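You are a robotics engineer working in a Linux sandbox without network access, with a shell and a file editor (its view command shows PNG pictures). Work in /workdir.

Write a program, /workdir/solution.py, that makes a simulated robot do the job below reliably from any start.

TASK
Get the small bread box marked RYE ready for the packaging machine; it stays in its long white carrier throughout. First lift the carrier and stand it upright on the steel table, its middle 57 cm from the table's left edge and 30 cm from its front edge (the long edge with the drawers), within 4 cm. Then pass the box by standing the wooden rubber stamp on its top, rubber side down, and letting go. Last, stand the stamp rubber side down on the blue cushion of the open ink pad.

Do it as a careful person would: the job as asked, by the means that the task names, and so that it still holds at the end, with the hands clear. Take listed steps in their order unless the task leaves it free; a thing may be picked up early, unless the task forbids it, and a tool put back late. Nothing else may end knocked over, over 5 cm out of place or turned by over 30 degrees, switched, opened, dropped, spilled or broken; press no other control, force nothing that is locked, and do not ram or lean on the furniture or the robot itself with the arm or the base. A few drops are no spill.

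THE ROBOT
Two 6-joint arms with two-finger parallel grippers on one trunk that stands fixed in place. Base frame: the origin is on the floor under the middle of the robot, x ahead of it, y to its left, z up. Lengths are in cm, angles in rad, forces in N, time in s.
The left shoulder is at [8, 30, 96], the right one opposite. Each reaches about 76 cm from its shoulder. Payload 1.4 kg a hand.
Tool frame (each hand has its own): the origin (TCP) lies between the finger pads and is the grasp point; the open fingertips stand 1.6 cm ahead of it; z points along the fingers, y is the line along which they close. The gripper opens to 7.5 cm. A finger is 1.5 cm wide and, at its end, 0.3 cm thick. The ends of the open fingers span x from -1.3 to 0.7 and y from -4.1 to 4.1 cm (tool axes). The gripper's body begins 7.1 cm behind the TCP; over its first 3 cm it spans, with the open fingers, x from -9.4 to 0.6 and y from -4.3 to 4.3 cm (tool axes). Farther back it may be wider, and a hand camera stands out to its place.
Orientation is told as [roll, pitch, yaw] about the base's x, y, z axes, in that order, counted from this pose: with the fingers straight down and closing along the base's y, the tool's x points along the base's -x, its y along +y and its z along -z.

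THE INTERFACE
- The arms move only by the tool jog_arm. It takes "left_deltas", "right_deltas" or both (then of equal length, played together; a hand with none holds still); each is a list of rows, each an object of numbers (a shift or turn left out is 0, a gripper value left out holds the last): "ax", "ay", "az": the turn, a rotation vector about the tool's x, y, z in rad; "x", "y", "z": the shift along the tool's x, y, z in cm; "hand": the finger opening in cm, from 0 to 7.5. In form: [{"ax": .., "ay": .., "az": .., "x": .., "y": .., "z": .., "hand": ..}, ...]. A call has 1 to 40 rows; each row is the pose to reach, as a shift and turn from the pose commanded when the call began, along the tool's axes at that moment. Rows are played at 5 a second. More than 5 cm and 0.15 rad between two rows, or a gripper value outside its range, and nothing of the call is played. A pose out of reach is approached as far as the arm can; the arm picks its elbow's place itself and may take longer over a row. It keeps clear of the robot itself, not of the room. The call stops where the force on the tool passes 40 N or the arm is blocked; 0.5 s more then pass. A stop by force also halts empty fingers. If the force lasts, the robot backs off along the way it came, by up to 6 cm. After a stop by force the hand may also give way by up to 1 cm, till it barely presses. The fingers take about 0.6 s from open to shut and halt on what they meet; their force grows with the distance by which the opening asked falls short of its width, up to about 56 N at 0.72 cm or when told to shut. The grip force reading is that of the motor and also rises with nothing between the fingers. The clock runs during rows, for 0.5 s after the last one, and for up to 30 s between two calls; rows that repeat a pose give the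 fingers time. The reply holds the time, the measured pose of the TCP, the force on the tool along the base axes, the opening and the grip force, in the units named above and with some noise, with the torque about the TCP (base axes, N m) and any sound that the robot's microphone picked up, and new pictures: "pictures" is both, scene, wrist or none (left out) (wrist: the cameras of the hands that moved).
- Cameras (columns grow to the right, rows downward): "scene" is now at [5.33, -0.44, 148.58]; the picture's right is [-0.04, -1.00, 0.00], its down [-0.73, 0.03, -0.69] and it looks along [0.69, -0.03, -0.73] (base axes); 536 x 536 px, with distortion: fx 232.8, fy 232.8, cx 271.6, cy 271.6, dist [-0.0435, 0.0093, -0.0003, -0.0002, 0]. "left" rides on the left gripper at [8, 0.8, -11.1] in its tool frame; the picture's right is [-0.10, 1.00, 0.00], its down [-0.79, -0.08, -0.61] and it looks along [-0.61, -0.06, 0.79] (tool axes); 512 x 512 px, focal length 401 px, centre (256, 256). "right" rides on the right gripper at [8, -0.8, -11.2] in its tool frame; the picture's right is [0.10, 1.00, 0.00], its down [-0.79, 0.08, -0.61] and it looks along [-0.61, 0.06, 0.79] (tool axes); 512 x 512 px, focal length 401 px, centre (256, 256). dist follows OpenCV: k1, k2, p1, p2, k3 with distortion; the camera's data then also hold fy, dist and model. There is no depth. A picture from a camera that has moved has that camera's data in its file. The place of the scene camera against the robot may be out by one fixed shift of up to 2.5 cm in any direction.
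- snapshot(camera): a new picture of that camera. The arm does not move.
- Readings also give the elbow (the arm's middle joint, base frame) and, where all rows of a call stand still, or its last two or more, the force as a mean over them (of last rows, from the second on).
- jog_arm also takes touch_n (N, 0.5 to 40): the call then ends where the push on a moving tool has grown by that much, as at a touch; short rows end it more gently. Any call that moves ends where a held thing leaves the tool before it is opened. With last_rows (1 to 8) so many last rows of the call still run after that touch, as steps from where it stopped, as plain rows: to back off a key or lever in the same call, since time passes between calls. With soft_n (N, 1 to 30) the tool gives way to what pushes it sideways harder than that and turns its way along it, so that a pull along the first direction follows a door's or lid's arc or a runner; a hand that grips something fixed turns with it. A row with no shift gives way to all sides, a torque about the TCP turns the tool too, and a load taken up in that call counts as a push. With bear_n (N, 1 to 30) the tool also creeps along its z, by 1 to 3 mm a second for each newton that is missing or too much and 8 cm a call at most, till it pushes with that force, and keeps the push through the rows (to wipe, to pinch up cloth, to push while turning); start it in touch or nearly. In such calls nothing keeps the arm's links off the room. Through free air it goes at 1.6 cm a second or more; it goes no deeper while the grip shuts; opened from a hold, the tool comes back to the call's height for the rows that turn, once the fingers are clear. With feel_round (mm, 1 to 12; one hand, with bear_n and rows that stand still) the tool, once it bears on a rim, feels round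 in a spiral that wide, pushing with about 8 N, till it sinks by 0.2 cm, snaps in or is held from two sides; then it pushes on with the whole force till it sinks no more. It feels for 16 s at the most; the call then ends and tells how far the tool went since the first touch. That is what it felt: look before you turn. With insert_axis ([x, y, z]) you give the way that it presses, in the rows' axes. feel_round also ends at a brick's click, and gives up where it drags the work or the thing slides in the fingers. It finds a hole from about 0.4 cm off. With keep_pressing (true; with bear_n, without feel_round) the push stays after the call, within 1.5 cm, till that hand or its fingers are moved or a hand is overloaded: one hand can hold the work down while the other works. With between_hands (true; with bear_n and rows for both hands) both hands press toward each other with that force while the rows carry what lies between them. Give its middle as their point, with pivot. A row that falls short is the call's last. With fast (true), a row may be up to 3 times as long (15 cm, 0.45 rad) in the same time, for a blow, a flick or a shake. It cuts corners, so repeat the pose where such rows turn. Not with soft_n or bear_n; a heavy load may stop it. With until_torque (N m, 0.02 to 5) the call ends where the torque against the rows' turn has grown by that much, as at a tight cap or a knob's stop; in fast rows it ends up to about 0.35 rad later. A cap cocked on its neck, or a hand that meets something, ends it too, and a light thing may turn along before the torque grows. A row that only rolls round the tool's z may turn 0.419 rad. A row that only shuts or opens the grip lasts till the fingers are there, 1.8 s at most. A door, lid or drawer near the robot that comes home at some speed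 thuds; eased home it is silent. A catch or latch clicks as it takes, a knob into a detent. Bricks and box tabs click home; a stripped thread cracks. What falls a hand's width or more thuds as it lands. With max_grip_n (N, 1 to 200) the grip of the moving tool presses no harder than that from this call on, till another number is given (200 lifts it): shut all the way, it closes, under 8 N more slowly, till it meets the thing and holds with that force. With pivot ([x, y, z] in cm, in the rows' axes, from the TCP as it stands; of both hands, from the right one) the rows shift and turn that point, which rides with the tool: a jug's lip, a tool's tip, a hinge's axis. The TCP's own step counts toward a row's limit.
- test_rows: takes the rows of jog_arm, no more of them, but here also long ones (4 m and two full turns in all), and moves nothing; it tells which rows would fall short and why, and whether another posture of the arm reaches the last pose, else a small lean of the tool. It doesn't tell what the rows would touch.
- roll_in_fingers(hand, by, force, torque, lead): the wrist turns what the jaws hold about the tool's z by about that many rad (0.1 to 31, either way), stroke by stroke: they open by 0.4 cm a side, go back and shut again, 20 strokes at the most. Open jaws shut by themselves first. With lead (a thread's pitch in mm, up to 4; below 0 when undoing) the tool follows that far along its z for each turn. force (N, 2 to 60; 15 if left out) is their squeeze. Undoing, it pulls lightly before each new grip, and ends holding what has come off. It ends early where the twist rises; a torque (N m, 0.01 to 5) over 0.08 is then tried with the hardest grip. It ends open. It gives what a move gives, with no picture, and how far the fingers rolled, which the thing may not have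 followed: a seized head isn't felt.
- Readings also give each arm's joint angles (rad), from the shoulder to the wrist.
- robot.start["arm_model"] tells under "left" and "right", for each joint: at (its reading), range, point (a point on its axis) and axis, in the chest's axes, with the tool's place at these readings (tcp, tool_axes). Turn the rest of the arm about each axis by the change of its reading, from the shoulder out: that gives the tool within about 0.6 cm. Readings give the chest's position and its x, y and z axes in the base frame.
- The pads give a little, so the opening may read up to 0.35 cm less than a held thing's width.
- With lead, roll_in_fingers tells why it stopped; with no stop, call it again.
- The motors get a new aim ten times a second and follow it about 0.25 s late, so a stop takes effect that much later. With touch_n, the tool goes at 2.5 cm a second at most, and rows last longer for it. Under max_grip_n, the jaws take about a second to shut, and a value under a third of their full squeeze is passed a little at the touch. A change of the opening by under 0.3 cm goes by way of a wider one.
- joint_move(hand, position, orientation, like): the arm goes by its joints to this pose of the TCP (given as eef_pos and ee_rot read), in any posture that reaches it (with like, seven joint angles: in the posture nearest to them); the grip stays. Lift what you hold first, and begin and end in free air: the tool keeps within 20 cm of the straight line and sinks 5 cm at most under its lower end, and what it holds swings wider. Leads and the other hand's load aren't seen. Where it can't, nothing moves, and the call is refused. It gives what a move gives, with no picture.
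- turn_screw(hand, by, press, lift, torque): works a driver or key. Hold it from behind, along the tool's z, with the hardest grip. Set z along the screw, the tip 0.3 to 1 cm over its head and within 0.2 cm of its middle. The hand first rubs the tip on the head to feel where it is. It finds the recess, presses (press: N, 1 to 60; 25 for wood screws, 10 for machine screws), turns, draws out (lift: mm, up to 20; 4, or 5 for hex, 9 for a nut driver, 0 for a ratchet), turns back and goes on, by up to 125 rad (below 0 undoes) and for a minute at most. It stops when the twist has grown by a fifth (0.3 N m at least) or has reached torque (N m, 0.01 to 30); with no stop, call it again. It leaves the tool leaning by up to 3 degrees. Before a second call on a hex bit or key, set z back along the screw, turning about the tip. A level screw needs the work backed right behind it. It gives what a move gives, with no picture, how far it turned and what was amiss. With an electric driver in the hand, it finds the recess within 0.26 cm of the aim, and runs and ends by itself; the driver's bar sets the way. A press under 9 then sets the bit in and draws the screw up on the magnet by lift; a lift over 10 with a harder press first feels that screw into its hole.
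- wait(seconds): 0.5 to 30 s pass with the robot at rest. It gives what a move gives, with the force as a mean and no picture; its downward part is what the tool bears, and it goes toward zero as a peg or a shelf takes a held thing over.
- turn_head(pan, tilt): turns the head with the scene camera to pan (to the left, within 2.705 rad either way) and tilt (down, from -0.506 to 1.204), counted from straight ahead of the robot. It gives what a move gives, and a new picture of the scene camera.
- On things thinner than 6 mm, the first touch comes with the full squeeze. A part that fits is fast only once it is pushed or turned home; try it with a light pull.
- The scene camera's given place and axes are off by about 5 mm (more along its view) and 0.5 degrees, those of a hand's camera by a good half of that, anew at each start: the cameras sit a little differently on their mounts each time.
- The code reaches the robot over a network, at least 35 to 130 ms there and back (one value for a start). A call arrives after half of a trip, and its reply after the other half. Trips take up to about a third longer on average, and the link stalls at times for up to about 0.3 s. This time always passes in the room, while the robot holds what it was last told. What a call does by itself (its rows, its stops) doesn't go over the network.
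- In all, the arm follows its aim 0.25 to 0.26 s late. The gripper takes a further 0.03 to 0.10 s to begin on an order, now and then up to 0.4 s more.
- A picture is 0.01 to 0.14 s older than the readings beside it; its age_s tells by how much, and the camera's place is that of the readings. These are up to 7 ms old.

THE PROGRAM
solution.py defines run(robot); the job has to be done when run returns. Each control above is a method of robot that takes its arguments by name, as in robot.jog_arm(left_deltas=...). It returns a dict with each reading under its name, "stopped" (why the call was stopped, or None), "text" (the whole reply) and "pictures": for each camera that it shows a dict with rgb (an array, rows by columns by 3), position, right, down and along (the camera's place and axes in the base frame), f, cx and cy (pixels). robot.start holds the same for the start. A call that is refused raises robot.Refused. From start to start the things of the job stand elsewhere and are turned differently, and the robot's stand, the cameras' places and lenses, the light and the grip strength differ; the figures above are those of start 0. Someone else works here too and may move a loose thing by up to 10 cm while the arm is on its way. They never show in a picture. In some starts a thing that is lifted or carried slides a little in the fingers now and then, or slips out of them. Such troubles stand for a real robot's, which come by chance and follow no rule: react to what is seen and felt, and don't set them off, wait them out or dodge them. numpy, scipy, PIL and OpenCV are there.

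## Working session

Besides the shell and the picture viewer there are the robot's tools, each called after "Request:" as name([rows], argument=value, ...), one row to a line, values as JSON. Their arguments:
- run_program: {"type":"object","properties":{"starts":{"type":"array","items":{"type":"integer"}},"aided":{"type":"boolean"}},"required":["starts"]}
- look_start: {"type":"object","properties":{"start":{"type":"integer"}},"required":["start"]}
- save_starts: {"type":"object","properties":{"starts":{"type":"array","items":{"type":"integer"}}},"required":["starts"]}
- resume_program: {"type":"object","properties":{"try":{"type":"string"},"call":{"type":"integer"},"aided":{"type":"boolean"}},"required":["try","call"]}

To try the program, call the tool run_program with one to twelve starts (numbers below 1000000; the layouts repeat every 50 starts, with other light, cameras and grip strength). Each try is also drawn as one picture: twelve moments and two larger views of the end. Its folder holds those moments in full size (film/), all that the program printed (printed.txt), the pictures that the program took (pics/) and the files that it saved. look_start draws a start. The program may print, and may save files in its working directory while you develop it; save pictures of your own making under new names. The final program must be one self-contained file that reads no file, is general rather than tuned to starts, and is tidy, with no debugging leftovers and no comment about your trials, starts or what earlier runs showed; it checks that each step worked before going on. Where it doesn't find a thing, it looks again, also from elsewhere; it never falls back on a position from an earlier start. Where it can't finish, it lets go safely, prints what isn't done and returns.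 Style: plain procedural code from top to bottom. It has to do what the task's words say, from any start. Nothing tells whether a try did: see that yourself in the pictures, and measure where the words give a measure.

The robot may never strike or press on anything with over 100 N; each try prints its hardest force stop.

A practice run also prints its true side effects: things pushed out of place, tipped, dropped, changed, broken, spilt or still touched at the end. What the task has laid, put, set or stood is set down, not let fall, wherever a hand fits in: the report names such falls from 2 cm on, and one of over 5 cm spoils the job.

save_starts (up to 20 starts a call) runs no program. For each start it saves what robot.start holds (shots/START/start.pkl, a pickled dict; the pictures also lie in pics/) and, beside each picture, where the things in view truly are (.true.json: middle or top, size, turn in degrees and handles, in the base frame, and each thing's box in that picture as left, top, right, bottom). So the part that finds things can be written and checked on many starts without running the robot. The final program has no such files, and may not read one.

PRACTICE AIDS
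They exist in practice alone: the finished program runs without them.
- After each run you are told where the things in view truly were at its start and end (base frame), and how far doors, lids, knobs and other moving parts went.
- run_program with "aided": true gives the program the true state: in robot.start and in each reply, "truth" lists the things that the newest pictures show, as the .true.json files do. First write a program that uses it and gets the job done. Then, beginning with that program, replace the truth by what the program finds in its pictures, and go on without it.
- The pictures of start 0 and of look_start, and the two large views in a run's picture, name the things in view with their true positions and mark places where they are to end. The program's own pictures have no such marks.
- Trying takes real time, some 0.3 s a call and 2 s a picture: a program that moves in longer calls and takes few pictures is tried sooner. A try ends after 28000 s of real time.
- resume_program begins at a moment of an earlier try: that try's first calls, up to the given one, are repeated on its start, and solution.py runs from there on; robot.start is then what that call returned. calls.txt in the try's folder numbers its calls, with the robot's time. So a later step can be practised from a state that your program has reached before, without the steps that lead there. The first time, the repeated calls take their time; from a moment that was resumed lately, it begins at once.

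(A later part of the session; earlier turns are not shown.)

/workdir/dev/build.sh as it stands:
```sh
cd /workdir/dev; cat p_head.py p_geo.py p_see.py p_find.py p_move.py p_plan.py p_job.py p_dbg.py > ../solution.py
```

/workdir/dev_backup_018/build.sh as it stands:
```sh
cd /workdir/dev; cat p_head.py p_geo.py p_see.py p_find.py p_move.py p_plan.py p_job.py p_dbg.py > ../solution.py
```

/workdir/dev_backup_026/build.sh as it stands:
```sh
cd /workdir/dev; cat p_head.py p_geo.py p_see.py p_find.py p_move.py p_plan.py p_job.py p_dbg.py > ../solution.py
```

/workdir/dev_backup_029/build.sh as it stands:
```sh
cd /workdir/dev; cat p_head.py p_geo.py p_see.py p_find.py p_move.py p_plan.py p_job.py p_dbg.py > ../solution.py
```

Request:
run_program(starts=[30,31,32,33,34,35,36,37,38,39], aided=false)

```text
start 30: the program ran to its end; ended at 235 s after 142 calls; force stops 0; side effects: none; picture: runs/031_start30/film.png
truly, at the start (base frame, cm): walled loaf carrier middle [47.6, -15.1, 92.9], turned 0.0 degrees; buffer table top [80.0, -29.0, 86.0], turned -90.0 degrees; rubber stamp middle [43.4, 15.6, 89.9], turned 108.0 degrees; small rye bread box middle [48.1, -15.0, 92.0], turned -90.0 degrees; ink pad top [55.5, 16.0, 87.4], turned -90.0 degrees; ink pad middle [59.1, 16.0, 86.8], turned -90.0 degrees; tool drawer middle [57.5, 6.0, 74.3], slid to 0.0 (shut 0.0, open 36.0); small white bread box middle [75.1, 26.0, 91.5], turned -92.0 degrees
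truly, at the end (base frame, cm): walled loaf carrier middle [71.0, -15.2, 92.9], turned -1.0 degrees; buffer table top [80.0, -29.0, 86.0], turned -90.0 degrees; rubber stamp middle [54.4, 15.5, 91.3], turned 86.0 degrees; small rye bread box middle [71.5, -15.1, 92.0], turned -90.0 degrees; ink pad top [55.5, 16.0, 87.4], turned -90.0 degrees
truly, parts that move: tool drawer slides from 0 (shut) to 360 (open) mm: 0 at the start, 0 to 0 on the way, 0 at the end; supply drawer slides from 0 (shut) to 360 (open) mm: 0 at the start, 0 to 0 on the way, 0 at the end; feed pusher slides from 0 (shut) to 1280 (open) mm: 0 at the start, 0 to 0 on the way, 0 at the end
Done.

start 31: the program ran to its end; ended at 224 s after 137 calls; force stops 0; side effects: none; picture: runs/031_start31/film.png
truly, at the start (base frame, cm): walled loaf carrier middle [49.5, -5.2, 92.9], turned 0.0 degrees; buffer table top [75.0, -24.0, 86.0], turned -90.0 degrees; rubber stamp middle [43.7, 28.3, 89.9], turned 154.0 degrees; small rye bread box middle [50.0, -5.1, 92.0], turned -90.0 degrees; ink pad top [60.5, 27.4, 87.4], turned 130.0 degrees; ink pad middle [57.7, 25.1, 86.8], turned 130.0 degrees; tool drawer middle [52.5, 11.0, 74.3], slid to 0.0 (shut 0.0, open 36.0); small white bread box middle [77.0, 35.9, 91.5], turned -92.0 degrees; supply drawer middle [52.5, -59.0, 74.3], slid to 0.0 (shut 0.0, open 36.0)
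truly, at the end (base frame, cm): walled loaf carrier middle [65.7, -10.5, 92.9], turned 0.0 degrees; buffer table top [75.0, -24.0, 86.0], turned -90.0 degrees; rubber stamp middle [59.6, 27.2, 91.3], turned 133.0 degrees; small rye bread box middle [66.2, -10.4, 92.0], turned -90.0 degrees; ink pad top [60.5, 27.4, 87.4], turned 130.0 degrees; supply drawer middle [52.5, -59.0, 74.3], slid to 0.0 (shut 0.0, open 36.0)
truly, parts that move: tool drawer slides from 0 (shut) to 360 (open) mm: 0 at the start, 0 to 0 on the way, 0 at the end; supply drawer slides from 0 (shut) to 360 (open) mm: 0 at the start, 0 to 0 on the way, 0 at the end; feed pusher slides from 0 (shut) to 1280 (open) mm: 0 at the start, 0 to 0 on the way, 0 at the end
Done.

start 32: the program ran to its end; ended at 195 s after 115 calls; force stops 0; side effects: none; picture: runs/031_start32/film.png
truly, at the start (base frame, cm): walled loaf carrier middle [49.5, -15.2, 92.9], turned 0.0 degrees; buffer table top [75.0, -34.0, 86.0], turned -90.0 degrees; rubber stamp middle [40.1, 23.0, 89.9], turned 150.0 degrees; small rye bread box middle [50.0, -15.1, 92.0], turned -90.0 degrees; ink pad top [63.2, 22.3, 87.4], turned 175.0 degrees; ink pad middle [62.9, 18.7, 86.8], turned 175.0 degrees; tool drawer middle [52.5, 1.0, 74.3], slid to 0.0 (shut 0.0, open 36.0)
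truly, at the end (base frame, cm): walled loaf carrier middle [65.6, -20.1, 92.9], turned 0.0 degrees; buffer table top [75.0, -34.0, 86.0], turned -90.0 degrees; rubber stamp middle [62.5, 22.4, 91.3], turned 173.0 degrees; small rye bread box middle [66.1, -19.9, 92.0], turned -90.0 degrees; ink pad top [63.2, 22.3, 87.4], turned 174.0 degrees
truly, parts that move: tool drawer slides from 0 (shut) to 360 (open) mm: 0 at the start, 0 to 0 on the way, 0 at the end; supply drawer slides from 0 (shut) to 360 (open) mm: 0 at the start, 0 to 0 on the way, 0 at the end; feed pusher slides from 0 (shut) to 1280 (open) mm: 0 at the start, 0 to 0 on the way, 0 at the end
Done.

start 33: the program ran to its end; ended at 191 s after 111 calls; force stops 0; side effects: none; picture: runs/031_start33/film.png
truly, at the start (base frame, cm): walled loaf carrier middle [44.5, -5.2, 92.9], turned 0.0 degrees; buffer table top [70.0, -29.0, 86.0], turned -90.0 degrees; rubber stamp middle [40.9, 23.8, 89.9], turned -95.0 degrees; small rye bread box middle [45.0, -5.1, 92.0], turned -90.0 degrees; ink pad top [56.5, 32.9, 87.4], turned 130.0 degrees; ink pad middle [53.7, 30.6, 86.8], turned 130.0 degrees; supply drawer middle [47.5, -64.0, 74.3], slid to 0.0 (shut 0.0, open 36.0); tool drawer middle [47.5, 6.0, 74.3], slid to 0.0 (shut 0.0, open 36.0); bread block middle [70.0, -50.0, 91.9]; small white bread box middle [72.0, 35.9, 91.5], turned -92.0 degrees; writing pad middle [70.0, -70.0, 86.4], turned -94.0 degrees
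truly, at the end (base frame, cm): walled loaf carrier middle [61.2, -15.2, 92.9], turned 0.0 degrees; buffer table top [70.0, -29.0, 86.0], turned -90.0 degrees; rubber stamp middle [55.5, 32.2, 91.3], turned -52.0 degrees; small rye bread box middle [61.7, -15.1, 92.0], turned -90.0 degrees; ink pad top [56.5, 32.9, 87.4], turned 130.0 degrees; ink pad middle [53.7, 30.6, 86.8], turned 130.0 degrees; supply drawer middle [47.5, -64.0, 74.3], slid to 0.0 (shut 0.0, open 36.0)
truly, parts that move: supply drawer slides from 0 (shut) to 360 (open) mm: 0 at the start, 0 to 0 on the way, 0 at the end; tool drawer slides from 0 (shut) to 360 (open) mm: 0 at the start, 0 to 0 on the way, 0 at the end; feed pusher slides from 0 (shut) to 1280 (open) mm: 0 at the start, 0 to 0 on the way, 0 at the end; tunnel guard lid turns from 0 (shut) to 195 (open) degrees: -0 at the start, -0 to -0 on the way, -0 at the end
Done.

start 34: the program ran to its end; ended at 559 s after 202 calls; force stops 0; side effects: stamp tipped; picture: runs/031_start34/film.png
truly, at the start (base frame, cm): walled loaf carrier middle [54.5, -1.6, 92.9], turned 0.0 degrees; buffer table top [80.0, -19.0, 86.0], turned -90.0 degrees; rubber stamp middle [50.3, 22.6, 89.9], turned -179.0 degrees; small rye bread box middle [55.0, -1.5, 92.0], turned -90.0 degrees; ink pad top [65.6, 31.4, 87.4], turned -165.0 degrees; ink pad middle [66.6, 27.9, 86.8], turned -165.0 degrees; tool drawer middle [57.5, 16.0, 74.3], slid to 0.0 (shut 0.0, open 36.0); supply drawer middle [57.5, -54.0, 74.3], slid to 0.0 (shut 0.0, open 36.0); bread block middle [80.0, -40.0, 91.9]; small white bread box middle [82.0, 39.5, 91.5], turned -92.0 degrees
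truly, at the end (base frame, cm): walled loaf carrier middle [70.7, -5.1, 92.9], turned 1.0 degrees; buffer table top [80.0, -19.0, 86.0], turned -90.0 degrees; rubber stamp middle [50.5, -22.8, 87.6], turned -93.0 degrees; small rye bread box middle [71.2, -5.0, 92.0], turned -89.0 degrees; ink pad top [65.6, 31.4, 87.4], turned -165.0 degrees
truly, parts that move: tool drawer slides from 0 (shut) to 360 (open) mm: 0 at the start, 0 to 0 on the way, 0 at the end; supply drawer slides from 0 (shut) to 360 (open) mm: 0 at the start, 0 to 0 on the way, 0 at the end; feed pusher slides from 0 (shut) to 1280 (open) mm: 0 at the start, 0 to 0 on the way, 0 at the end
Not done: passing the box; standing the stamp on the ink pad

start 35: the program ran to its end; ended at 192 s after 111 calls; force stops 0; side effects: none; picture: runs/031_start35/film.png
truly, at the start (base frame, cm): walled loaf carrier middle [49.5, -4.0, 92.9], turned 0.0 degrees; buffer table top [75.0, -24.0, 86.0], turned -90.0 degrees; rubber stamp middle [45.5, 26.0, 89.9], turned -164.0 degrees; small rye bread box middle [50.0, -3.9, 92.0], turned -90.0 degrees; ink pad top [59.5, 36.4, 87.4], turned 96.0 degrees; ink pad middle [55.9, 36.0, 86.8], turned 96.0 degrees; tool drawer middle [52.5, 11.0, 74.3], slid to 0.0 (shut 0.0, open 36.0); supply drawer middle [52.5, -59.0, 74.3], slid to 0.0 (shut 0.0, open 36.0); bread block middle [75.0, -45.0, 91.9]
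truly, at the end (base frame, cm): walled loaf carrier middle [66.1, -10.0, 92.9], turned -1.0 degrees; buffer table top [75.0, -24.0, 86.0], turned -90.0 degrees; rubber stamp middle [59.0, 36.5, 91.3], turned -83.0 degrees; small rye bread box middle [66.6, -9.9, 92.0], turned -91.0 degrees; ink pad top [59.5, 36.4, 87.4], turned 96.0 degrees; ink pad middle [55.9, 36.0, 86.8], turned 96.0 degrees; supply drawer middle [52.5, -59.0, 74.3], slid to 0.0 (shut 0.0, open 36.0)
truly, parts that move: tool drawer slides from 0 (shut) to 360 (open) mm: 0 at the start, 0 to 0 on the way, 0 at the end; supply drawer slides from 0 (shut) to 360 (open) mm: 0 at the start, 0 to 0 on the way, 0 at the end; feed pusher slides from 0 (shut) to 1280 (open) mm: 0 at the start, 0 to 0 on the way, 0 at the end
Done.

start 36: the program ran to its end; ended at 198 s after 114 calls; force stops 0; side effects: none; picture: runs/031_start36/film.png
truly, at the start (base frame, cm): walled loaf carrier middle [54.5, -13.8, 92.9], turned 0.0 degrees; buffer table top [80.0, -39.0, 86.0], turned -90.0 degrees; rubber stamp middle [44.9, 16.1, 89.9], turned -12.0 degrees; small rye bread box middle [55.0, -13.7, 92.0], turned -90.0 degrees; ink pad top [66.4, 24.9, 87.4], turned 69.0 degrees; ink pad middle [63.0, 26.2, 86.8], turned 69.0 degrees; tool drawer middle [57.5, -4.0, 74.3], slid to 0.0 (shut 0.0, open 36.0); small white bread box middle [82.0, 27.3, 91.5], turned -92.0 degrees
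truly, at the end (base frame, cm): walled loaf carrier middle [70.0, -24.4, 92.9], turned -1.0 degrees; buffer table top [80.0, -39.0, 86.0], turned -90.0 degrees; rubber stamp middle [66.0, 23.9, 91.3], turned 69.0 degrees; small rye bread box middle [70.5, -24.3, 92.0], turned -91.0 degrees; ink pad top [66.4, 24.9, 87.4], turned 69.0 degrees
truly, parts that move: tool drawer slides from 0 (shut) to 360 (open) mm: 0 at the start, 0 to 0 on the way, 0 at the end; supply drawer slides from 0 (shut) to 360 (open) mm: 0 at the start, 0 to 0 on the way, 0 at the end; feed pusher slides from 0 (shut) to 1280 (open) mm: 0 at the start, 0 to 0 on the way, 0 at the end; tunnel guard lid turns from 0 (shut) to 195 (open) degrees: -0 at the start, -0 to -0 on the way, -0 at the end
Done.

start 37: the program ran to its end; ended at 190 s after 114 calls; force stops 0; side effects: none; picture: runs/031_start37/film.png
truly, at the start (base frame, cm): walled loaf carrier middle [49.5, -13.5, 92.9], turned 0.0 degrees; buffer table top [75.0, -24.0, 86.0], turned -90.0 degrees; rubber stamp middle [41.6, 24.1, 89.9], turned -112.0 degrees; small rye bread box middle [50.0, -13.4, 92.0], turned -90.0 degrees; ink pad top [60.9, 26.4, 87.4], turned 161.0 degrees; ink pad middle [59.7, 23.0, 86.8], turned 161.0 degrees; tool drawer middle [52.5, 11.0, 74.3], slid to 0.0 (shut 0.0, open 36.0); supply drawer middle [52.5, -59.0, 74.3], slid to 0.0 (shut 0.0, open 36.0)
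truly, at the end (base frame, cm): walled loaf carrier middle [65.8, -10.0, 92.9], turned 0.0 degrees; buffer table top [75.0, -24.0, 86.0], turned -90.0 degrees; rubber stamp middle [58.7, 26.2, 91.3], turned -19.0 degrees; small rye bread box middle [66.2, -9.9, 92.0], turned -90.0 degrees; ink pad top [60.9, 26.4, 87.4], turned 161.0 degrees; supply drawer middle [52.5, -59.0, 74.3], slid to 0.0 (shut 0.0, open 36.0)
truly, parts that move: tool drawer slides from 0 (shut) to 360 (open) mm: 0 at the start, 0 to 0 on the way, 0 at the end; supply drawer slides from 0 (shut) to 360 (open) mm: 0 at the start, 0 to 0 on the way, 0 at the end; feed pusher slides from 0 (shut) to 1280 (open) mm: 0 at the start, 0 to 0 on the way, 0 at the end
Done.

start 38: the program ran to its end; ended at 235 s after 140 calls; force stops 0; side effects: none; picture: runs/031_start38/film.png
truly, at the start (base frame, cm): walled loaf carrier middle [49.5, -6.4, 92.9], turned 0.0 degrees; buffer table top [75.0, -29.0, 86.0], turned -90.0 degrees; rubber stamp middle [43.2, 29.0, 89.9], turned 146.0 degrees; small rye bread box middle [50.0, -6.3, 92.0], turned -90.0 degrees; ink pad middle [57.6, 34.0, 86.8], turned -173.0 degrees; tool drawer middle [52.5, 6.0, 74.3], slid to 0.0 (shut 0.0, open 36.0); small white bread box middle [77.0, 34.7, 91.5], turned -92.0 degrees; supply drawer middle [52.5, -64.0, 74.3], slid to 0.0 (shut 0.0, open 36.0)
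truly, at the end (base frame, cm): walled loaf carrier middle [65.9, -14.0, 92.9], turned -2.0 degrees; buffer table top [75.0, -29.0, 86.0], turned -90.0 degrees; rubber stamp middle [56.5, 38.7, 91.3], turned -174.0 degrees; small rye bread box middle [66.4, -13.9, 92.0], turned -92.0 degrees; ink pad top [57.2, 37.6, 87.4], turned -173.0 degrees; ink pad middle [57.6, 34.0, 86.8], turned -173.0 degrees
truly, parts that move: tool drawer slides from 0 (shut) to 360 (open) mm: 0 at the start, 0 to 0 on the way, 0 at the end; supply drawer slides from 0 (shut) to 360 (open) mm: 0 at the start, 0 to 0 on the way, 0 at the end; feed pusher slides from 0 (shut) to 1280 (open) mm: 0 at the start, 0 to 0 on the way, 0 at the end; tunnel guard lid turns from 0 (shut) to 195 (open) degrees: -0 at the start, -0 to -0 on the way, -0 at the end
Done.

start 39: the program ran to its end; ended at 210 s after 124 calls; force stops 0; side effects: none; picture: runs/031_start39/film.png
truly, at the start (base frame, cm): walled loaf carrier middle [42.0, -15.1, 92.9], turned 0.0 degrees; buffer table top [75.0, -29.0, 86.0], turned -90.0 degrees; rubber stamp middle [40.4, 23.0, 89.9], turned -156.0 degrees; small rye bread box middle [42.5, -15.0, 92.0], turned -90.0 degrees; ink pad top [49.9, 16.0, 87.4], turned -90.0 degrees; ink pad middle [53.5, 16.0, 86.8], turned -90.0 degrees; supply drawer middle [52.5, -64.0, 74.3], slid to 0.0 (shut 0.0, open 36.0); tool drawer middle [52.5, 6.0, 74.3], slid to 0.0 (shut 0.0, open 36.0); bread block middle [75.0, -50.0, 91.9]; small white bread box middle [69.5, 26.0, 91.5], turned -92.0 degrees
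truly, at the end (base frame, cm): walled loaf carrier middle [65.7, -14.7, 92.9], turned 0.0 degrees; buffer table top [75.0, -29.0, 86.0], turned -90.0 degrees; rubber stamp middle [48.8, 14.3, 91.3], turned -89.0 degrees; small rye bread box middle [66.3, -14.4, 92.0], turned -90.0 degrees; ink pad top [49.9, 16.0, 87.4], turned -90.0 degrees
truly, parts that move: supply drawer slides from 0 (shut) to 360 (open) mm: 0 at the start, 0 to 0 on the way, 0 at the end; tool drawer slides from 0 (shut) to 360 (open) mm: 0 at the start, 0 to 0 on the way, 0 at the end; feed pusher slides from 0 (shut) to 1280 (open) mm: 0 at the start, 0 to 0 on the way, 0 at the end
Done.
```

```bash
cd /workdir/runs/031_start34; ls; ls pics | wc -l; cut -c1-200 calls.txt | sed -n 40,130p
```

```text
calls.txt
film
film.png
pics
printed.txt
solution.py
166
40 53.9 s turn_head
41 62.5 s jog_arm
42 62.6 s snapshot
43 65.7 s jog_arm
44 65.8 s snapshot
45 68.5 s jog_arm
46 68.6 s snapshot
47 70.2 s jog_arm
48 70.3 s snapshot
49 73.6 s jog_arm
50 75.2 s jog_arm
51 75.3 s snapshot
52 79.9 s jog_arm
53 80.0 s snapshot
54 81.6 s jog_arm
55 83.0 s jog_arm
56 84.5 s jog_arm
57 85.9 s jog_arm
58 87.1 s jog_arm
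59 88.9 s jog_arm
60 90.7 s jog_arm
61 92.1 s jog_arm
62 92.2 s snapshot
63 99.0 s jog_arm
64 102.6 s jog_arm
65 102.7 s snapshot
66 105.2 s jog_arm
67 105.3 s snapshot
68 109.0 s jog_arm
69 109.1 s snapshot
70 111.6 s jog_arm
71 112.8 s jog_arm
72 112.9 s snapshot
73 116.1 s jog_arm
74 117.7 s jog_arm
75 117.8 s snapshot
76 120.5 s jog_arm
77 121.3 s jog_arm
78 123.1 s jog_arm
79 124.9 s jog_arm
80 128.3 s jog_arm
81 129.2 s joint_move
82 130.2 s turn_head
83 138.7 s jog_arm
84 138.8 s snapshot
85 141.1 s jog_arm
86 141.2 s snapshot
87 153.0 s jog_arm
88 154.1 s turn_head
89 162.4 s jog_arm
90 162.5 s snapshot
91 173.0 s jog_arm
92 173.1 s snapshot
93 175.4 s jog_arm
94 175.5 s snapshot
95 177.2 s jog_arm
96 178.4 s jog_arm
97 180.4 s jog_arm
98 185.1 s jog_arm
99 186.2 s turn_head
100 195.5 s jog_arm
101 195.6 s snapshot
102 213.3 s jog_arm
103 216.2 s jog_arm
104 216.3 s snapshot
105 218.5 s jog_arm
106 220.1 s jog_arm
107 221.5 s jog_arm
108 222.9 s jog_arm
109 223.0 s snapshot
110 224.9 s jog_arm
111 227.7 s jog_arm
112 233.6 s jog_arm
113 234.6 s turn_head
114 243.3 s jog_arm
115 243.4 s snapshot
116 253.8 s jog_arm
117 253.9 s snapshot
118 256.1 s jog_arm
119 256.2 s snapshot
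120 257.9 s jog_arm
121 259.4 s jog_arm
122 260.6 s jog_arm
123 263.4 s jog_arm
124 265.5 s jog_arm
125 266.3 s jog_arm
126 268.1 s jog_arm
127 269.9 s jog_arm
128 274.8 s jog_arm
129 275.6 s joint_move
130 276.7 s turn_head
```

View /workdir/runs/031_start34/film.png

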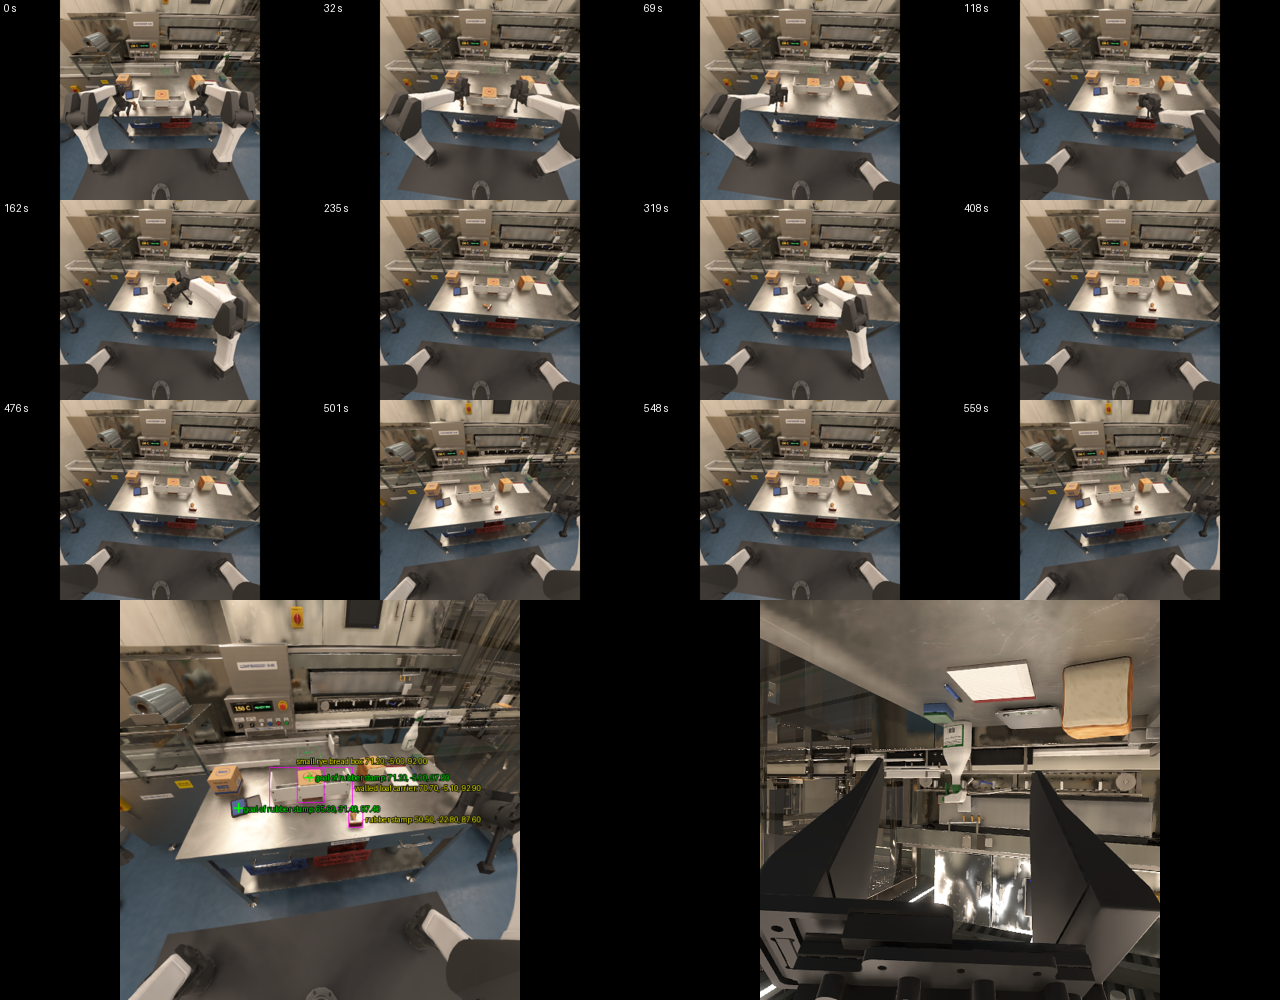

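```bash
cd /workdir; cp solution.py final_031.py; cd dev; bash build.sh
```

```text
(no output)
```

Request:
run_program(starts=[34], aided=true)

```text
start 34: the program ran to its end; ended at 564 s after 256 calls; force stops 0; side effects: stamp tipped; picture: runs/032_start34/film.png
truly, at the start (base frame, cm): walled loaf carrier middle [54.5, -1.6, 92.9], turned 0.0 degrees; buffer table top [80.0, -19.0, 86.0], turned -90.0 degrees; rubber stamp middle [50.3, 22.6, 89.9], turned -179.0 degrees; small rye bread box middle [55.0, -1.5, 92.0], turned -90.0 degrees; ink pad top [65.6, 31.4, 87.4], turned -165.0 degrees; ink pad middle [66.6, 27.9, 86.8], turned -165.0 degrees; tool drawer middle [57.5, 16.0, 74.3], slid to 0.0 (shut 0.0, open 36.0); supply drawer middle [57.5, -54.0, 74.3], slid to 0.0 (shut 0.0, open 36.0); bread block middle [80.0, -40.0, 91.9]; small white bread box middle [82.0, 39.5, 91.5], turned -92.0 degrees
truly, at the end (base frame, cm): walled loaf carrier middle [70.6, -5.1, 92.9], turned 1.0 degrees; buffer table top [80.0, -19.0, 86.0], turned -90.0 degrees; rubber stamp middle [46.4, -30.9, 88.2], turned 0.0 degrees; small rye bread box middle [71.1, -5.0, 92.0], turned -89.0 degrees; ink pad top [65.6, 31.4, 87.4], turned -165.0 degrees
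truly, parts that move: tool drawer slides from 0 (shut) to 360 (open) mm: 0 at the start, 0 to 0 on the way, 0 at the end; supply drawer slides from 0 (shut) to 360 (open) mm: 0 at the start, 0 to 0 on the way, 0 at the end; feed pusher slides from 0 (shut) to 1280 (open) mm: 0 at the start, 0 to 0 on the way, 0 at the end
Not done: passing the box; standing the stamp on the ink pad
```

```bash
cd /workdir/runs/032_start34; awk '/stamp plan/{f=1} f' log.txt | grep -v "snapshot\|turn_head\|joint_move" | sed 's/>> survey.*boxes: ([^)]*)/>> survey/' | cut -c1-130 | sed -n 38,330p
```

```text
>> lid close <72.5 -4.0 87.5 y2 t3>
#65 r [38.1, -15.4, 98.0] dip 41 hd 10 q 2.23 Fz -0 w 7.47 t 105
>> stamp first (<50.8 -11.1 87.3 y120 t2>, 0.89)
#67 r [47.1, -11.5, 93.8] dip 14 hd 10 q 2.46 Fz 1 w 7.47 t 108
>> stamp near (<50.0 -11.4 87.9 y120 t4>, 0.87)
#69 r [50.2, -11.4, 94.0] dip 13 hd 10 q 2.35 Fz 0 w 7.47 t 111
#70 r [50.2, -11.2, 93.9] dip 14 hd 10 q 2.35 Fz 2 w 7.47 t 112
>> stamp near (<49.8 -11.2 87.8 y120 t4>, 0.83)
#72 r [50.1, -11.3, 93.8] dip 14 hd 10 q 2.35 Fz -0 w 2.57 t 116
      = rubber stamp [48.8, -11.9, 89.9] y120.0 t0
#73 r [50.0, -11.4, 95.5] dip 15 hd 10 q 2.31 Fz -2 w 2.57 t 117
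      = rubber stamp [48.5, -12.1, 91.6] y120.0 t1
>> stamp held (<49.5 -11.5 89.6 y120 t2>, 0.80)
#75 r [53.4, -10.3, 100.8] dip 14 hd 14 q 2.09 Fz -3 w 0.00 t 119
   TEXT stopped in row 5 (right hand): the held thing left the tool; the commanded pose is now the measured one
      = rubber stamp [55.5, -8.2, 87.6] y122.0 t89
#76 r [53.4, -10.2, 100.7] dip 14 hd 14 q 2.09 Fz -1 w 0.00 t 120
#77 r [53.4, -10.3, 100.7] dip 14 hd 14 q 2.09 Fz 0 w 7.48 t 122
#78 r [50.6, -10.9, 106.8] dip 14 hd 14 q 2.02 Fz -3 w 7.48 t 124
#79 r [27.8, -48.0, 109.9] dip 35 hd -25 q 1.99 Fz -4 w 7.48 t 127
>> survey, stamp: <55.6 -8.9 86.0 y33 t0>}
>> stamp plan (right, table, [47.53, -22.02, 86.0], 35, 30, 0, 26.29)
#82 r [46.2, -14.6, 98.0] dip 40 hd 29 q 1.98 Fz -2 w 7.48 t 137
>> stamp first (<54.1 -9.0 88.4 y122 t85>, 0.92)
#84 r [28.1, -47.8, 109.8] dip 35 hd -25 q 2.00 Fz -1 w 7.48 t 149
>> survey}
>> righting plan (13.16, right, table, [44.19, -30.94, 87.02], 50.00, 2.66, 50.00, -31.41)
#86 r [53.6, -6.2, 98.8] dip 49 hd 2 q 1.12 Fz -3 w 7.48 t 157
>> stamp first (<53.4 -9.5 88.5 y121 t88>, 0.85)
#88 r [57.0, -6.2, 93.9] dip 49 hd 2 q 1.11 Fz 2 w 7.48 t 166
      = rubber stamp [56.8, 1.7, 87.6] y121.0 t89
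>> stamp near (<53.8 -6.6 90.5 y102 t84>, 0.39)
#90 r [59.0, -5.4, 91.2] dip 49 hd 2 q 1.00 Fz -1 w 7.48 t 168
#91 r [59.1, -5.4, 91.7] dip 49 hd 2 q 0.98 Fz -1 w 7.48 t 169
>> stamp near (<55.6 -6.5 93.0 y98 t94>, 0.39)
#93 r [60.9, -5.5, 93.2] dip 49 hd 2 q 0.74 Fz -1 w 7.48 t 172
>> stamp near (<56.7 -5.4 95.1 y101 t100>, 0.47)
#95 r [61.4, -5.0, 93.9] dip 50 hd 3 q 0.46 Fz -2 w 7.48 t 177
#96 r [61.0, -4.5, 95.1] dip 49 hd 3 q 0.43 Fz -1 w 7.48 t 178
#97 r [61.2, -4.4, 94.7] dip 49 hd 3 q 0.42 Fz 1 w 7.48 t 180
#98 r [61.2, -4.5, 94.4] dip 50 hd 3 q 0.43 Fz -1 w 7.48 t 181
>> stamp near (<58.0 -4.4 95.4 y99 t100>, 0.46)
#100 r [60.7, -4.6, 93.4] dip 51 hd 3 q 0.47 Fz 2 w 7.48 t 183
#101 r [60.4, -4.8, 94.3] dip 51 hd 3 q 0.49 Fz -2 w 7.48 t 184
#102 r [60.2, -4.8, 94.9] dip 51 hd 3 q 0.49 Fz 2 w 7.48 t 186
#103 r [60.2, -4.8, 95.2] dip 51 hd 3 q 0.49 Fz 2 w 7.48 t 187
>> stamp near (<59.4 -5.0 95.3 y98 t110>, 0.53)
#105 r [61.4, -5.4, 94.9] dip 49 hd 2 q 0.47 Fz -0 w 7.48 t 189
#106 r [62.1, -5.0, 94.1] dip 49 hd 2 q 0.40 Fz -1 w 7.48 t 190
#107 r [62.0, -5.3, 93.1] dip 50 hd 2 q 0.42 Fz 1 w 7.48 t 191
      = walled loaf carrier [70.6, -5.1, 92.9] y1.0 t0
#108 r [61.9, -5.3, 93.2] dip 50 hd 2 q 0.42 Fz -1 w 7.48 t 192
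>> stamp near (<59.7 -5.3 94.6 y100 t107>, 0.48)
#110 r [61.9, -5.4, 93.8] dip 50 hd 2 q 0.41 Fz -1 w 7.48 t 194
#111 r [61.9, -5.4, 93.0] dip 50 hd 2 q 0.46 Fz -1 w 7.48 t 195
#112 r [61.8, -5.4, 93.2] dip 50 hd 2 q 0.45 Fz -2 w 7.48 t 196
#113 r [62.0, -5.4, 93.9] dip 49 hd 2 q 0.43 Fz 2 w 7.48 t 198
#115 r [58.0, -6.5, 100.8] dip 51 hd 3 q 0.45 Fz 2 w 7.48 t 200
#116 r [27.8, -48.0, 109.7] dip 35 hd -25 q 2.00 Fz -3 w 7.48 t 208
>> survey}
>> righting plan (16.66, right, table, [44.19, -30.94, 87.02], 50.00, 2.66, 50.00, -31.41)
#118 r [53.6, -6.1, 98.8] dip 49 hd 2 q 1.10 Fz -4 w 7.48 t 216
>> stamp first (<57.0 -3.0 82.7 y46 t6>, 0.31)
#120 r [51.4, -6.2, 101.8] dip 51 hd 3 q 1.04 Fz -2 w 7.48 t 227
>> stamp first (<52.8 -2.4 88.4 y37 t1>, 0.28)
#122 r [27.8, -48.0, 110.0] dip 35 hd -25 q 1.99 Fz -6 w 7.48 t 239
>> survey, stamp: <57.0 1.1 86.0 y32 t0>}
>> stamp plan (left, table, [47.59, -13.02, 86.0], 35, -20, -50, 26.36)
#124 l [47.1, 5.1, 98.3] dip 40 hd -19 q 1.76 Fz -1 w 7.49 t 249
>> stamp first (<53.1 -1.9 89.2 y120 t90>, 0.82)
#126 l [27.7, 48.0, 109.8] dip 35 hd 26 q 2.00 Fz -4 w 7.49 t 261
>> survey}
>> righting plan (13.70, left, table, [44.62, 31.82, 87.59], 50.00, -0.29, 50.00, -27.30)
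#128 l [53.0, 1.9, 99.2] dip 49 hd 0 q 0.89 Fz -3 w 7.49 t 271
>> stamp first (<53.4 -2.1 88.8 y121 t91>, 0.80)
#130 l [57.0, 1.4, 93.8] dip 49 hd 1 q 0.81 Fz 0 w 7.49 t 281
>> stamp near (<53.4 -1.6 88.6 y122 t90>, 0.80)
#132 l [58.0, 1.5, 89.3] dip 49 hd 0 q 0.94 Fz 1 w 7.49 t 284
>> stamp near (<53.5 -1.3 88.3 y120 t90>, 0.75)
#134 l [58.4, 1.4, 88.7] dip 48 hd 0 q 0.96 Fz 2 w 7.49 t 285
      = rubber stamp [56.7, 1.7, 87.6] y121.0 t89
#135 l [58.5, 1.3, 88.6] dip 47 hd 0 q 0.98 Fz 7 w 7.48 t 287
#136 l [58.5, 1.4, 88.7] dip 47 hd 0 q 0.98 Fz 2 w 7.48 t 288
#137 l [58.6, 1.6, 88.6] dip 47 hd 0 q 0.99 Fz 1 w 3.02 t 291
      = rubber stamp [56.5, 1.2, 87.6] y115.0 t89
#138 l [58.2, 1.8, 90.4] dip 48 hd 0 q 0.92 Fz -2 w 3.00 t 293
      = rubber stamp [56.1, 1.5, 88.8] y115.0 t83
>> stamp held (<53.1 -1.3 89.4 y117 t99>, 0.61)
#140 l [50.5, 32.6, 92.1] dip 50 hd -27 q 1.78 Fz -0 w 3.00 t 298
      = rubber stamp [48.1, 32.5, 90.9] y88.0 t87
>> stamp held (<44.2 32.5 91.2 y87 t85>, 0.75)
#142 l [50.8, 32.3, 92.2] dip 50 hd -27 q 1.79 Fz -1 w 3.00 t 300
      = rubber stamp [48.3, 32.5, 91.0] y88.0 t87
#143 l [51.1, 31.9, 91.3] dip 50 hd -27 q 1.80 Fz 2 w 3.00 t 301
      = rubber stamp [48.6, 32.1, 90.1] y87.0 t86
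#144 l [51.0, 31.9, 90.2] dip 50 hd -27 q 1.83 Fz 1 w 3.00 t 302
      = rubber stamp [48.6, 32.1, 89.0] y87.0 t86
#145 l [51.0, 31.7, 89.2] dip 50 hd -27 q 1.86 Fz 1 w 3.00 t 304
      = rubber stamp [48.5, 31.9, 88.1] y87.0 t86
#146 l [51.0, 31.7, 88.8] dip 49 hd -27 q 1.87 Fz 3 w 3.00 t 305
      = rubber stamp [48.6, 31.9, 87.7] y87.0 t87
>> lowered None
#147 l [51.0, 32.0, 88.9] dip 49 hd -27 q 1.87 Fz -1 w 3.00 t 306
#148 l [51.0, 32.0, 88.9] dip 49 hd -27 q 1.87 Fz 1 w 7.50 t 308
      = rubber stamp [48.6, 31.9, 87.6] y87.0 t89
#149 l [48.2, 33.2, 94.9] dip 50 hd -27 q 1.80 Fz -3 w 7.50 t 310
#150 l [28.0, 48.3, 109.7] dip 35 hd 25 q 2.00 Fz -2 w 7.50 t 313
>> survey, stamp: <48.8 32.3 86.0 y-4 t0>}
>> stamp plan (left, table, [47.59, -13.02, 86.0], 35, 0, -50, 25.86)
#152 l [37.9, 32.7, 98.4] dip 40 hd 0 q 2.35 Fz 0 w 7.50 t 321
>> stamp first (<45.7 31.6 88.6 y88 t86>, 0.91)
#154 l [27.7, 48.0, 109.7] dip 35 hd 25 q 2.00 Fz -2 w 7.50 t 332
>> survey}
>> righting plan (1.90, left, table, [47.91, 31.97, 86.0], 85.00, -2.27, 6.39, 0.00)
#156 l [45.6, 32.1, 99.0] dip 84 hd -2 q 0.97 Fz -3 w 7.50 t 340
>> stamp first (<45.4 31.5 87.4 y89 t90>, 0.84)
#158 l [50.3, 31.9, 92.7] dip 84 hd -2 q 0.88 Fz 2 w 7.50 t 350
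>> stamp near (<44.9 31.4 87.8 y90 t91>, 0.76)
#160 l [51.0, 31.4, 88.6] dip 84 hd -2 q 1.00 Fz 2 w 7.50 t 352
>> stamp near (<44.8 31.5 87.5 y89 t92>, 0.75)
#162 l [50.9, 31.4, 87.7] dip 84 hd -2 q 1.03 Fz 4 w 7.49 t 354
#163 l [50.9, 31.3, 87.7] dip 84 hd -2 q 1.03 Fz 8 w 7.49 t 356
#164 l [50.8, 31.6, 87.8] dip 84 hd -2 q 1.04 Fz 3 w 7.50 t 357
#165 l [50.8, 31.6, 87.8] dip 84 hd -2 q 1.04 Fz -0 w 3.01 t 360
      = rubber stamp [48.5, 31.7, 87.6] y84.0 t89
#166 l [50.9, 31.5, 90.9] dip 83 hd -2 q 0.93 Fz -3 w 3.01 t 361
      = rubber stamp [48.7, 31.7, 90.7] y84.0 t89
>> stamp held (<44.7 31.6 90.7 y87 t90>, 0.69)
#168 l [48.4, 32.5, 96.0] dip 1 hd 0 q 2.70 Fz 3 w 3.01 t 367
      = rubber stamp [49.2, 32.5, 92.1] y88.0 t3
>> stamp held (<49.6 32.4 89.9 y89 t5>, 0.69)
#170 l [47.2, 32.4, 94.9] dip 7 hd 0 q 2.71 Fz -3 w 3.01 t 370
      = rubber stamp [47.6, 32.5, 91.0] y88.0 t7
#171 l [47.4, 32.3, 94.3] dip 7 hd 0 q 2.71 Fz 2 w 3.01 t 371
      = rubber stamp [47.7, 32.5, 90.5] y88.0 t7
#172 l [47.6, 32.1, 94.0] dip 5 hd 0 q 2.72 Fz 4 w 3.01 t 372
      = rubber stamp [48.1, 32.3, 90.1] y88.0 t6
>> lowered None
#173 l [47.5, 32.3, 94.0] dip 5 hd 0 q 2.73 Fz 1 w 3.01 t 374
      = rubber stamp [48.0, 32.3, 90.1] y88.0 t5
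#174 l [47.5, 32.3, 94.0] dip 5 hd 0 q 2.73 Fz 2 w 7.50 t 375
      = rubber stamp [47.7, 32.3, 89.9] y89.0 t0
#175 l [42.8, 32.3, 95.0] dip 5 hd 0 q 2.89 Fz -2 w 7.50 t 377
#176 l [39.4, 32.3, 94.9] dip 30 hd 0 q 2.60 Fz -2 w 7.50 t 379
>> stamp put (<48.4 32.0 87.6 y89 t3>, 0.89)
>> stamp plan (left, table, [47.59, -13.02, 86.0], 35, -10, -30, 26.57)
#178 l [37.3, 34.2, 98.0] dip 40 hd -10 q 2.34 Fz -2 w 7.50 t 383
>> stamp first (<48.7 32.2 87.3 y90 t2>, 0.90)
#180 l [44.8, 33.1, 93.7] dip 35 hd -10 q 2.35 Fz 1 w 7.50 t 386
>> stamp near (<48.3 31.9 87.2 y90 t3>, 0.86)
#182 l [48.3, 32.0, 92.7] dip 35 hd -10 q 2.25 Fz -1 w 7.50 t 389
>> stamp near (<48.2 31.9 87.0 y90 t3>, 0.83)
#184 l [48.4, 32.1, 92.9] dip 35 hd -10 q 2.24 Fz 1 w 2.89 t 392
      = rubber stamp [47.7, 32.2, 89.9] y89.0 t0
#185 l [48.4, 31.9, 94.9] dip 36 hd -10 q 2.17 Fz -2 w 2.89 t 394
      = rubber stamp [47.8, 32.0, 91.8] y89.0 t3
>> stamp held (<48.5 31.4 88.9 y90 t6>, 0.82)
#187 l [47.6, -12.0, 96.1] dip 36 hd -30 q 1.30 Fz -1 w 2.89 t 399
      = rubber stamp [47.5, -10.7, 92.7] y69.0 t4
>> stamp held (<47.5 -12.4 90.2 y70 t5>, 0.80)
#189 l [47.7, -12.1, 95.9] dip 35 hd -30 q 1.31 Fz 2 w 2.89 t 401
      = rubber stamp [47.7, -10.8, 92.4] y69.0 t5
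#190 l [47.6, -12.4, 94.9] dip 35 hd -30 q 1.33 Fz 3 w 2.89 t 402
      = rubber stamp [47.6, -11.1, 91.5] y69.0 t5
#191 l [47.6, -12.5, 93.9] dip 35 hd -30 q 1.35 Fz 2 w 2.89 t 404
      = rubber stamp [47.6, -11.2, 90.4] y69.0 t5
#192 l [47.8, -12.8, 93.5] dip 34 hd -30 q 1.37 Fz 4 w 2.89 t 405
      = rubber stamp [47.8, -11.5, 90.1] y69.0 t5
>> lowered None
#193 l [47.9, -12.8, 93.6] dip 34 hd -30 q 1.37 Fz 1 w 2.89 t 406
      = rubber stamp [47.9, -11.6, 90.1] y69.0 t6
#194 l [48.0, -12.7, 93.5] dip 34 hd -30 q 1.37 Fz 1 w 7.50 t 408
      = rubber stamp [48.2, -11.6, 89.9] y69.0 t0
#195 l [43.6, -10.0, 93.6] dip 35 hd -30 q 1.63 Fz 0 w 7.50 t 410
#196 l [41.2, -8.5, 94.3] dip 35 hd -30 q 1.76 Fz -0 w 7.50 t 411
>> stamp put (<48.0 -13.6 87.8 y71 t4>, 0.90)
>> stamp plan (right, lid, [69.42, -6.0, 97.5], 14, 0, 20, 22.16)
#198 l [27.9, 48.2, 109.8] dip 35 hd 25 q 2.00 Fz -3 w 7.50 t 418
#199 r [55.3, -11.3, 101.3] dip 42 hd 19 q 1.37 Fz -3 w 7.48 t 422
>> lid close <72.6 -4.0 87.5 y2 t3>
#201 r [37.0, -13.0, 97.8] dip 41 hd 1 q 2.16 Fz 0 w 7.48 t 424
>> stamp first (<50.2 -10.9 87.3 y69 t3>, 0.89)
#203 r [46.4, -11.0, 93.6] dip 14 hd -0 q 2.41 Fz 2 w 7.48 t 428
>> stamp near (<49.1 -11.4 87.9 y93 t1>, 0.83)
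#205 r [49.7, -11.2, 94.1] dip 14 hd -0 q 2.31 Fz 2 w 7.48 t 431
#206 r [49.9, -11.4, 93.7] dip 14 hd -0 q 2.30 Fz 2 w 7.48 t 432
>> stamp near (<49.4 -11.3 87.8 y98 t1>, 0.77)
#208 r [50.0, -11.4, 93.8] dip 14 hd -0 q 2.30 Fz 0 w 2.40 t 436
#209 r [49.8, -11.5, 95.5] dip 15 hd -0 q 2.26 Fz -2 w 2.40 t 437
      = rubber stamp [48.0, -11.8, 91.6] y69.0 t2
>> stamp held (<49.2 -11.5 89.6 y98 t2>, 0.76)
#211 r [52.8, -10.5, 99.6] dip 14 hd 6 q 2.11 Fz -1 w 0.00 t 439
   TEXT stopped in row 4 (right hand): the held thing left the tool; the commanded pose is now the measured one
      = rubber stamp [53.0, -19.8, 88.2] y-44.0 t108
#212 r [52.8, -10.4, 99.6] dip 14 hd 6 q 2.11 Fz -0 w 0.00 t 440
#213 r [52.7, -10.4, 99.6] dip 14 hd 6 q 2.11 Fz 1 w 7.49 t 442
#214 r [49.6, -10.8, 105.4] dip 16 hd 6 q 2.05 Fz -3 w 7.49 t 444
#215 r [27.6, -48.0, 109.8] dip 35 hd -25 q 2.00 Fz -3 w 7.49 t 447
>> survey, stamp: <52.6 -18.8 86.0 y-45 t0>}
>> stamp plan (right, table, [47.47, -31.02, 86.0], 35, 20, -10, 25.58)
#218 r [42.2, -22.8, 98.1] dip 40 hd 19 q 2.20 Fz -1 w 7.49 t 457
>> stamp first (<51.5 -16.7 90.7 y131 t105>, 0.85)
#220 r [28.0, -48.0, 109.8] dip 35 hd -25 q 2.00 Fz -2 w 7.49 t 467
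>> survey}
>> righting plan (9.45, right, table, [44.39, -30.95, 89.23], 50.00, -40.80, 50.00, -1.41)
#222 r [51.7, -17.1, 98.8] dip 50 hd -40 q 1.13 Fz -4 w 7.49 t 475
>> stamp first (<52.4 -18.3 89.2 y134 t108>, 0.96)
#224 r [55.5, -21.2, 92.1] dip 49 hd -41 q 1.30 Fz 2 w 7.49 t 485
>> stamp near (<51.8 -18.2 89.5 y134 t105>, 0.94)
#226 r [55.8, -21.6, 88.5] dip 49 hd -41 q 1.39 Fz 2 w 7.49 t 487
>> stamp near (<51.6 -18.1 89.8 y135 t107>, 0.80)
#228 r [56.0, -21.6, 88.3] dip 49 hd -41 q 1.40 Fz 6 w 7.47 t 489
#229 r [56.0, -21.6, 88.2] dip 49 hd -41 q 1.41 Fz 10 w 7.45 t 490
#230 r [55.9, -21.5, 88.4] dip 49 hd -41 q 1.41 Fz 0 w 7.48 t 491
#231 r [55.9, -21.6, 88.4] dip 49 hd -41 q 1.41 Fz 1 w 2.41 t 494
      = rubber stamp [53.1, -19.5, 88.2] y-38.0 t108
#232 r [55.7, -21.6, 90.1] dip 49 hd -40 q 1.33 Fz -2 w 2.41 t 496
      = rubber stamp [52.8, -19.6, 89.9] y-35.0 t109
>> stamp held (<51.2 -17.9 91.6 y144 t106>, 0.81)
#234 r [50.2, -30.8, 91.0] dip 51 hd -2 q 1.91 Fz -1 w 2.41 t 499
      = rubber stamp [46.4, -30.7, 91.1] y-3.0 t111
>> stamp held (<44.5 -30.8 92.6 y-178 t108>, 0.80)
#236 r [50.0, -30.9, 90.6] dip 51 hd -1 q 1.93 Fz -0 w 2.41 t 501
      = rubber stamp [46.3, -30.8, 90.7] y-3.0 t111
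#237 r [50.0, -30.9, 90.1] dip 50 hd -1 q 1.95 Fz 3 w 2.41 t 502
      = rubber stamp [46.3, -30.8, 90.2] y-3.0 t110
#238 r [50.2, -31.0, 89.3] dip 50 hd -2 q 1.97 Fz 2 w 2.41 t 503
      = rubber stamp [46.5, -30.9, 89.4] y-3.0 t110
#239 r [50.2, -31.0, 88.4] dip 50 hd -1 q 2.00 Fz 1 w 2.41 t 505
      = rubber stamp [46.5, -30.9, 88.4] y-3.0 t110
#240 r [50.2, -31.0, 88.2] dip 50 hd -2 q 2.00 Fz 9 w 2.41 t 506
      = rubber stamp [46.5, -30.9, 88.3] y-3.0 t109
>> lowered None
#241 r [50.2, -31.0, 88.4] dip 50 hd -2 q 2.00 Fz 0 w 2.41 t 507
      = rubber stamp [46.5, -30.9, 88.4] y-3.0 t109
#242 r [50.2, -30.7, 88.5] dip 50 hd -1 q 2.00 Fz 2 w 7.50 t 509
      = rubber stamp [46.4, -30.9, 88.2] y0.0 t108
#243 r [47.0, -30.7, 94.6] dip 50 hd -1 q 1.96 Fz -3 w 7.50 t 511
#244 r [28.0, -48.2, 109.4] dip 36 hd -25 q 2.00 Fz -4 w 7.50 t 514
>> survey, stamp: <45.3 -31.0 86.0 y1 t0>}
>> stamp plan (right, lid, [70.62, -5.53, 97.5], 14, 20, 20, 22.39)
#247 r [56.7, -10.8, 101.3] dip 42 hd 19 q 1.28 Fz 1 w 7.50 t 528
>> lid close <72.5 -4.0 87.5 y2 t3>
#249 r [35.6, -34.9, 98.3] dip 40 hd 20 q 2.31 Fz 0 w 7.50 t 531
>> stamp first (<44.6 -31.5 89.9 y-167 t109>, 0.86)
#251 r [28.2, -48.1, 109.7] dip 35 hd -25 q 2.00 Fz -3 w 7.50 t 542
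>> survey}
>> righting plan (5.14, right, table, [47.72, 4.98, 86.0], 92.00, 31.63, -9.92, 0.00)
#253 r [44.2, -31.9, 97.7] dip 89 hd 31 q 1.06 Fz -3 w 7.50 t 551
>> stamp first (<44.0 -30.3 87.9 y-176 t106>, 0.80)
#255 r [28.2, -48.0, 109.7] dip 36 hd -25 q 1.98 Fz 2 w 7.50 t 562
>> survey}
>> righting plan None
```

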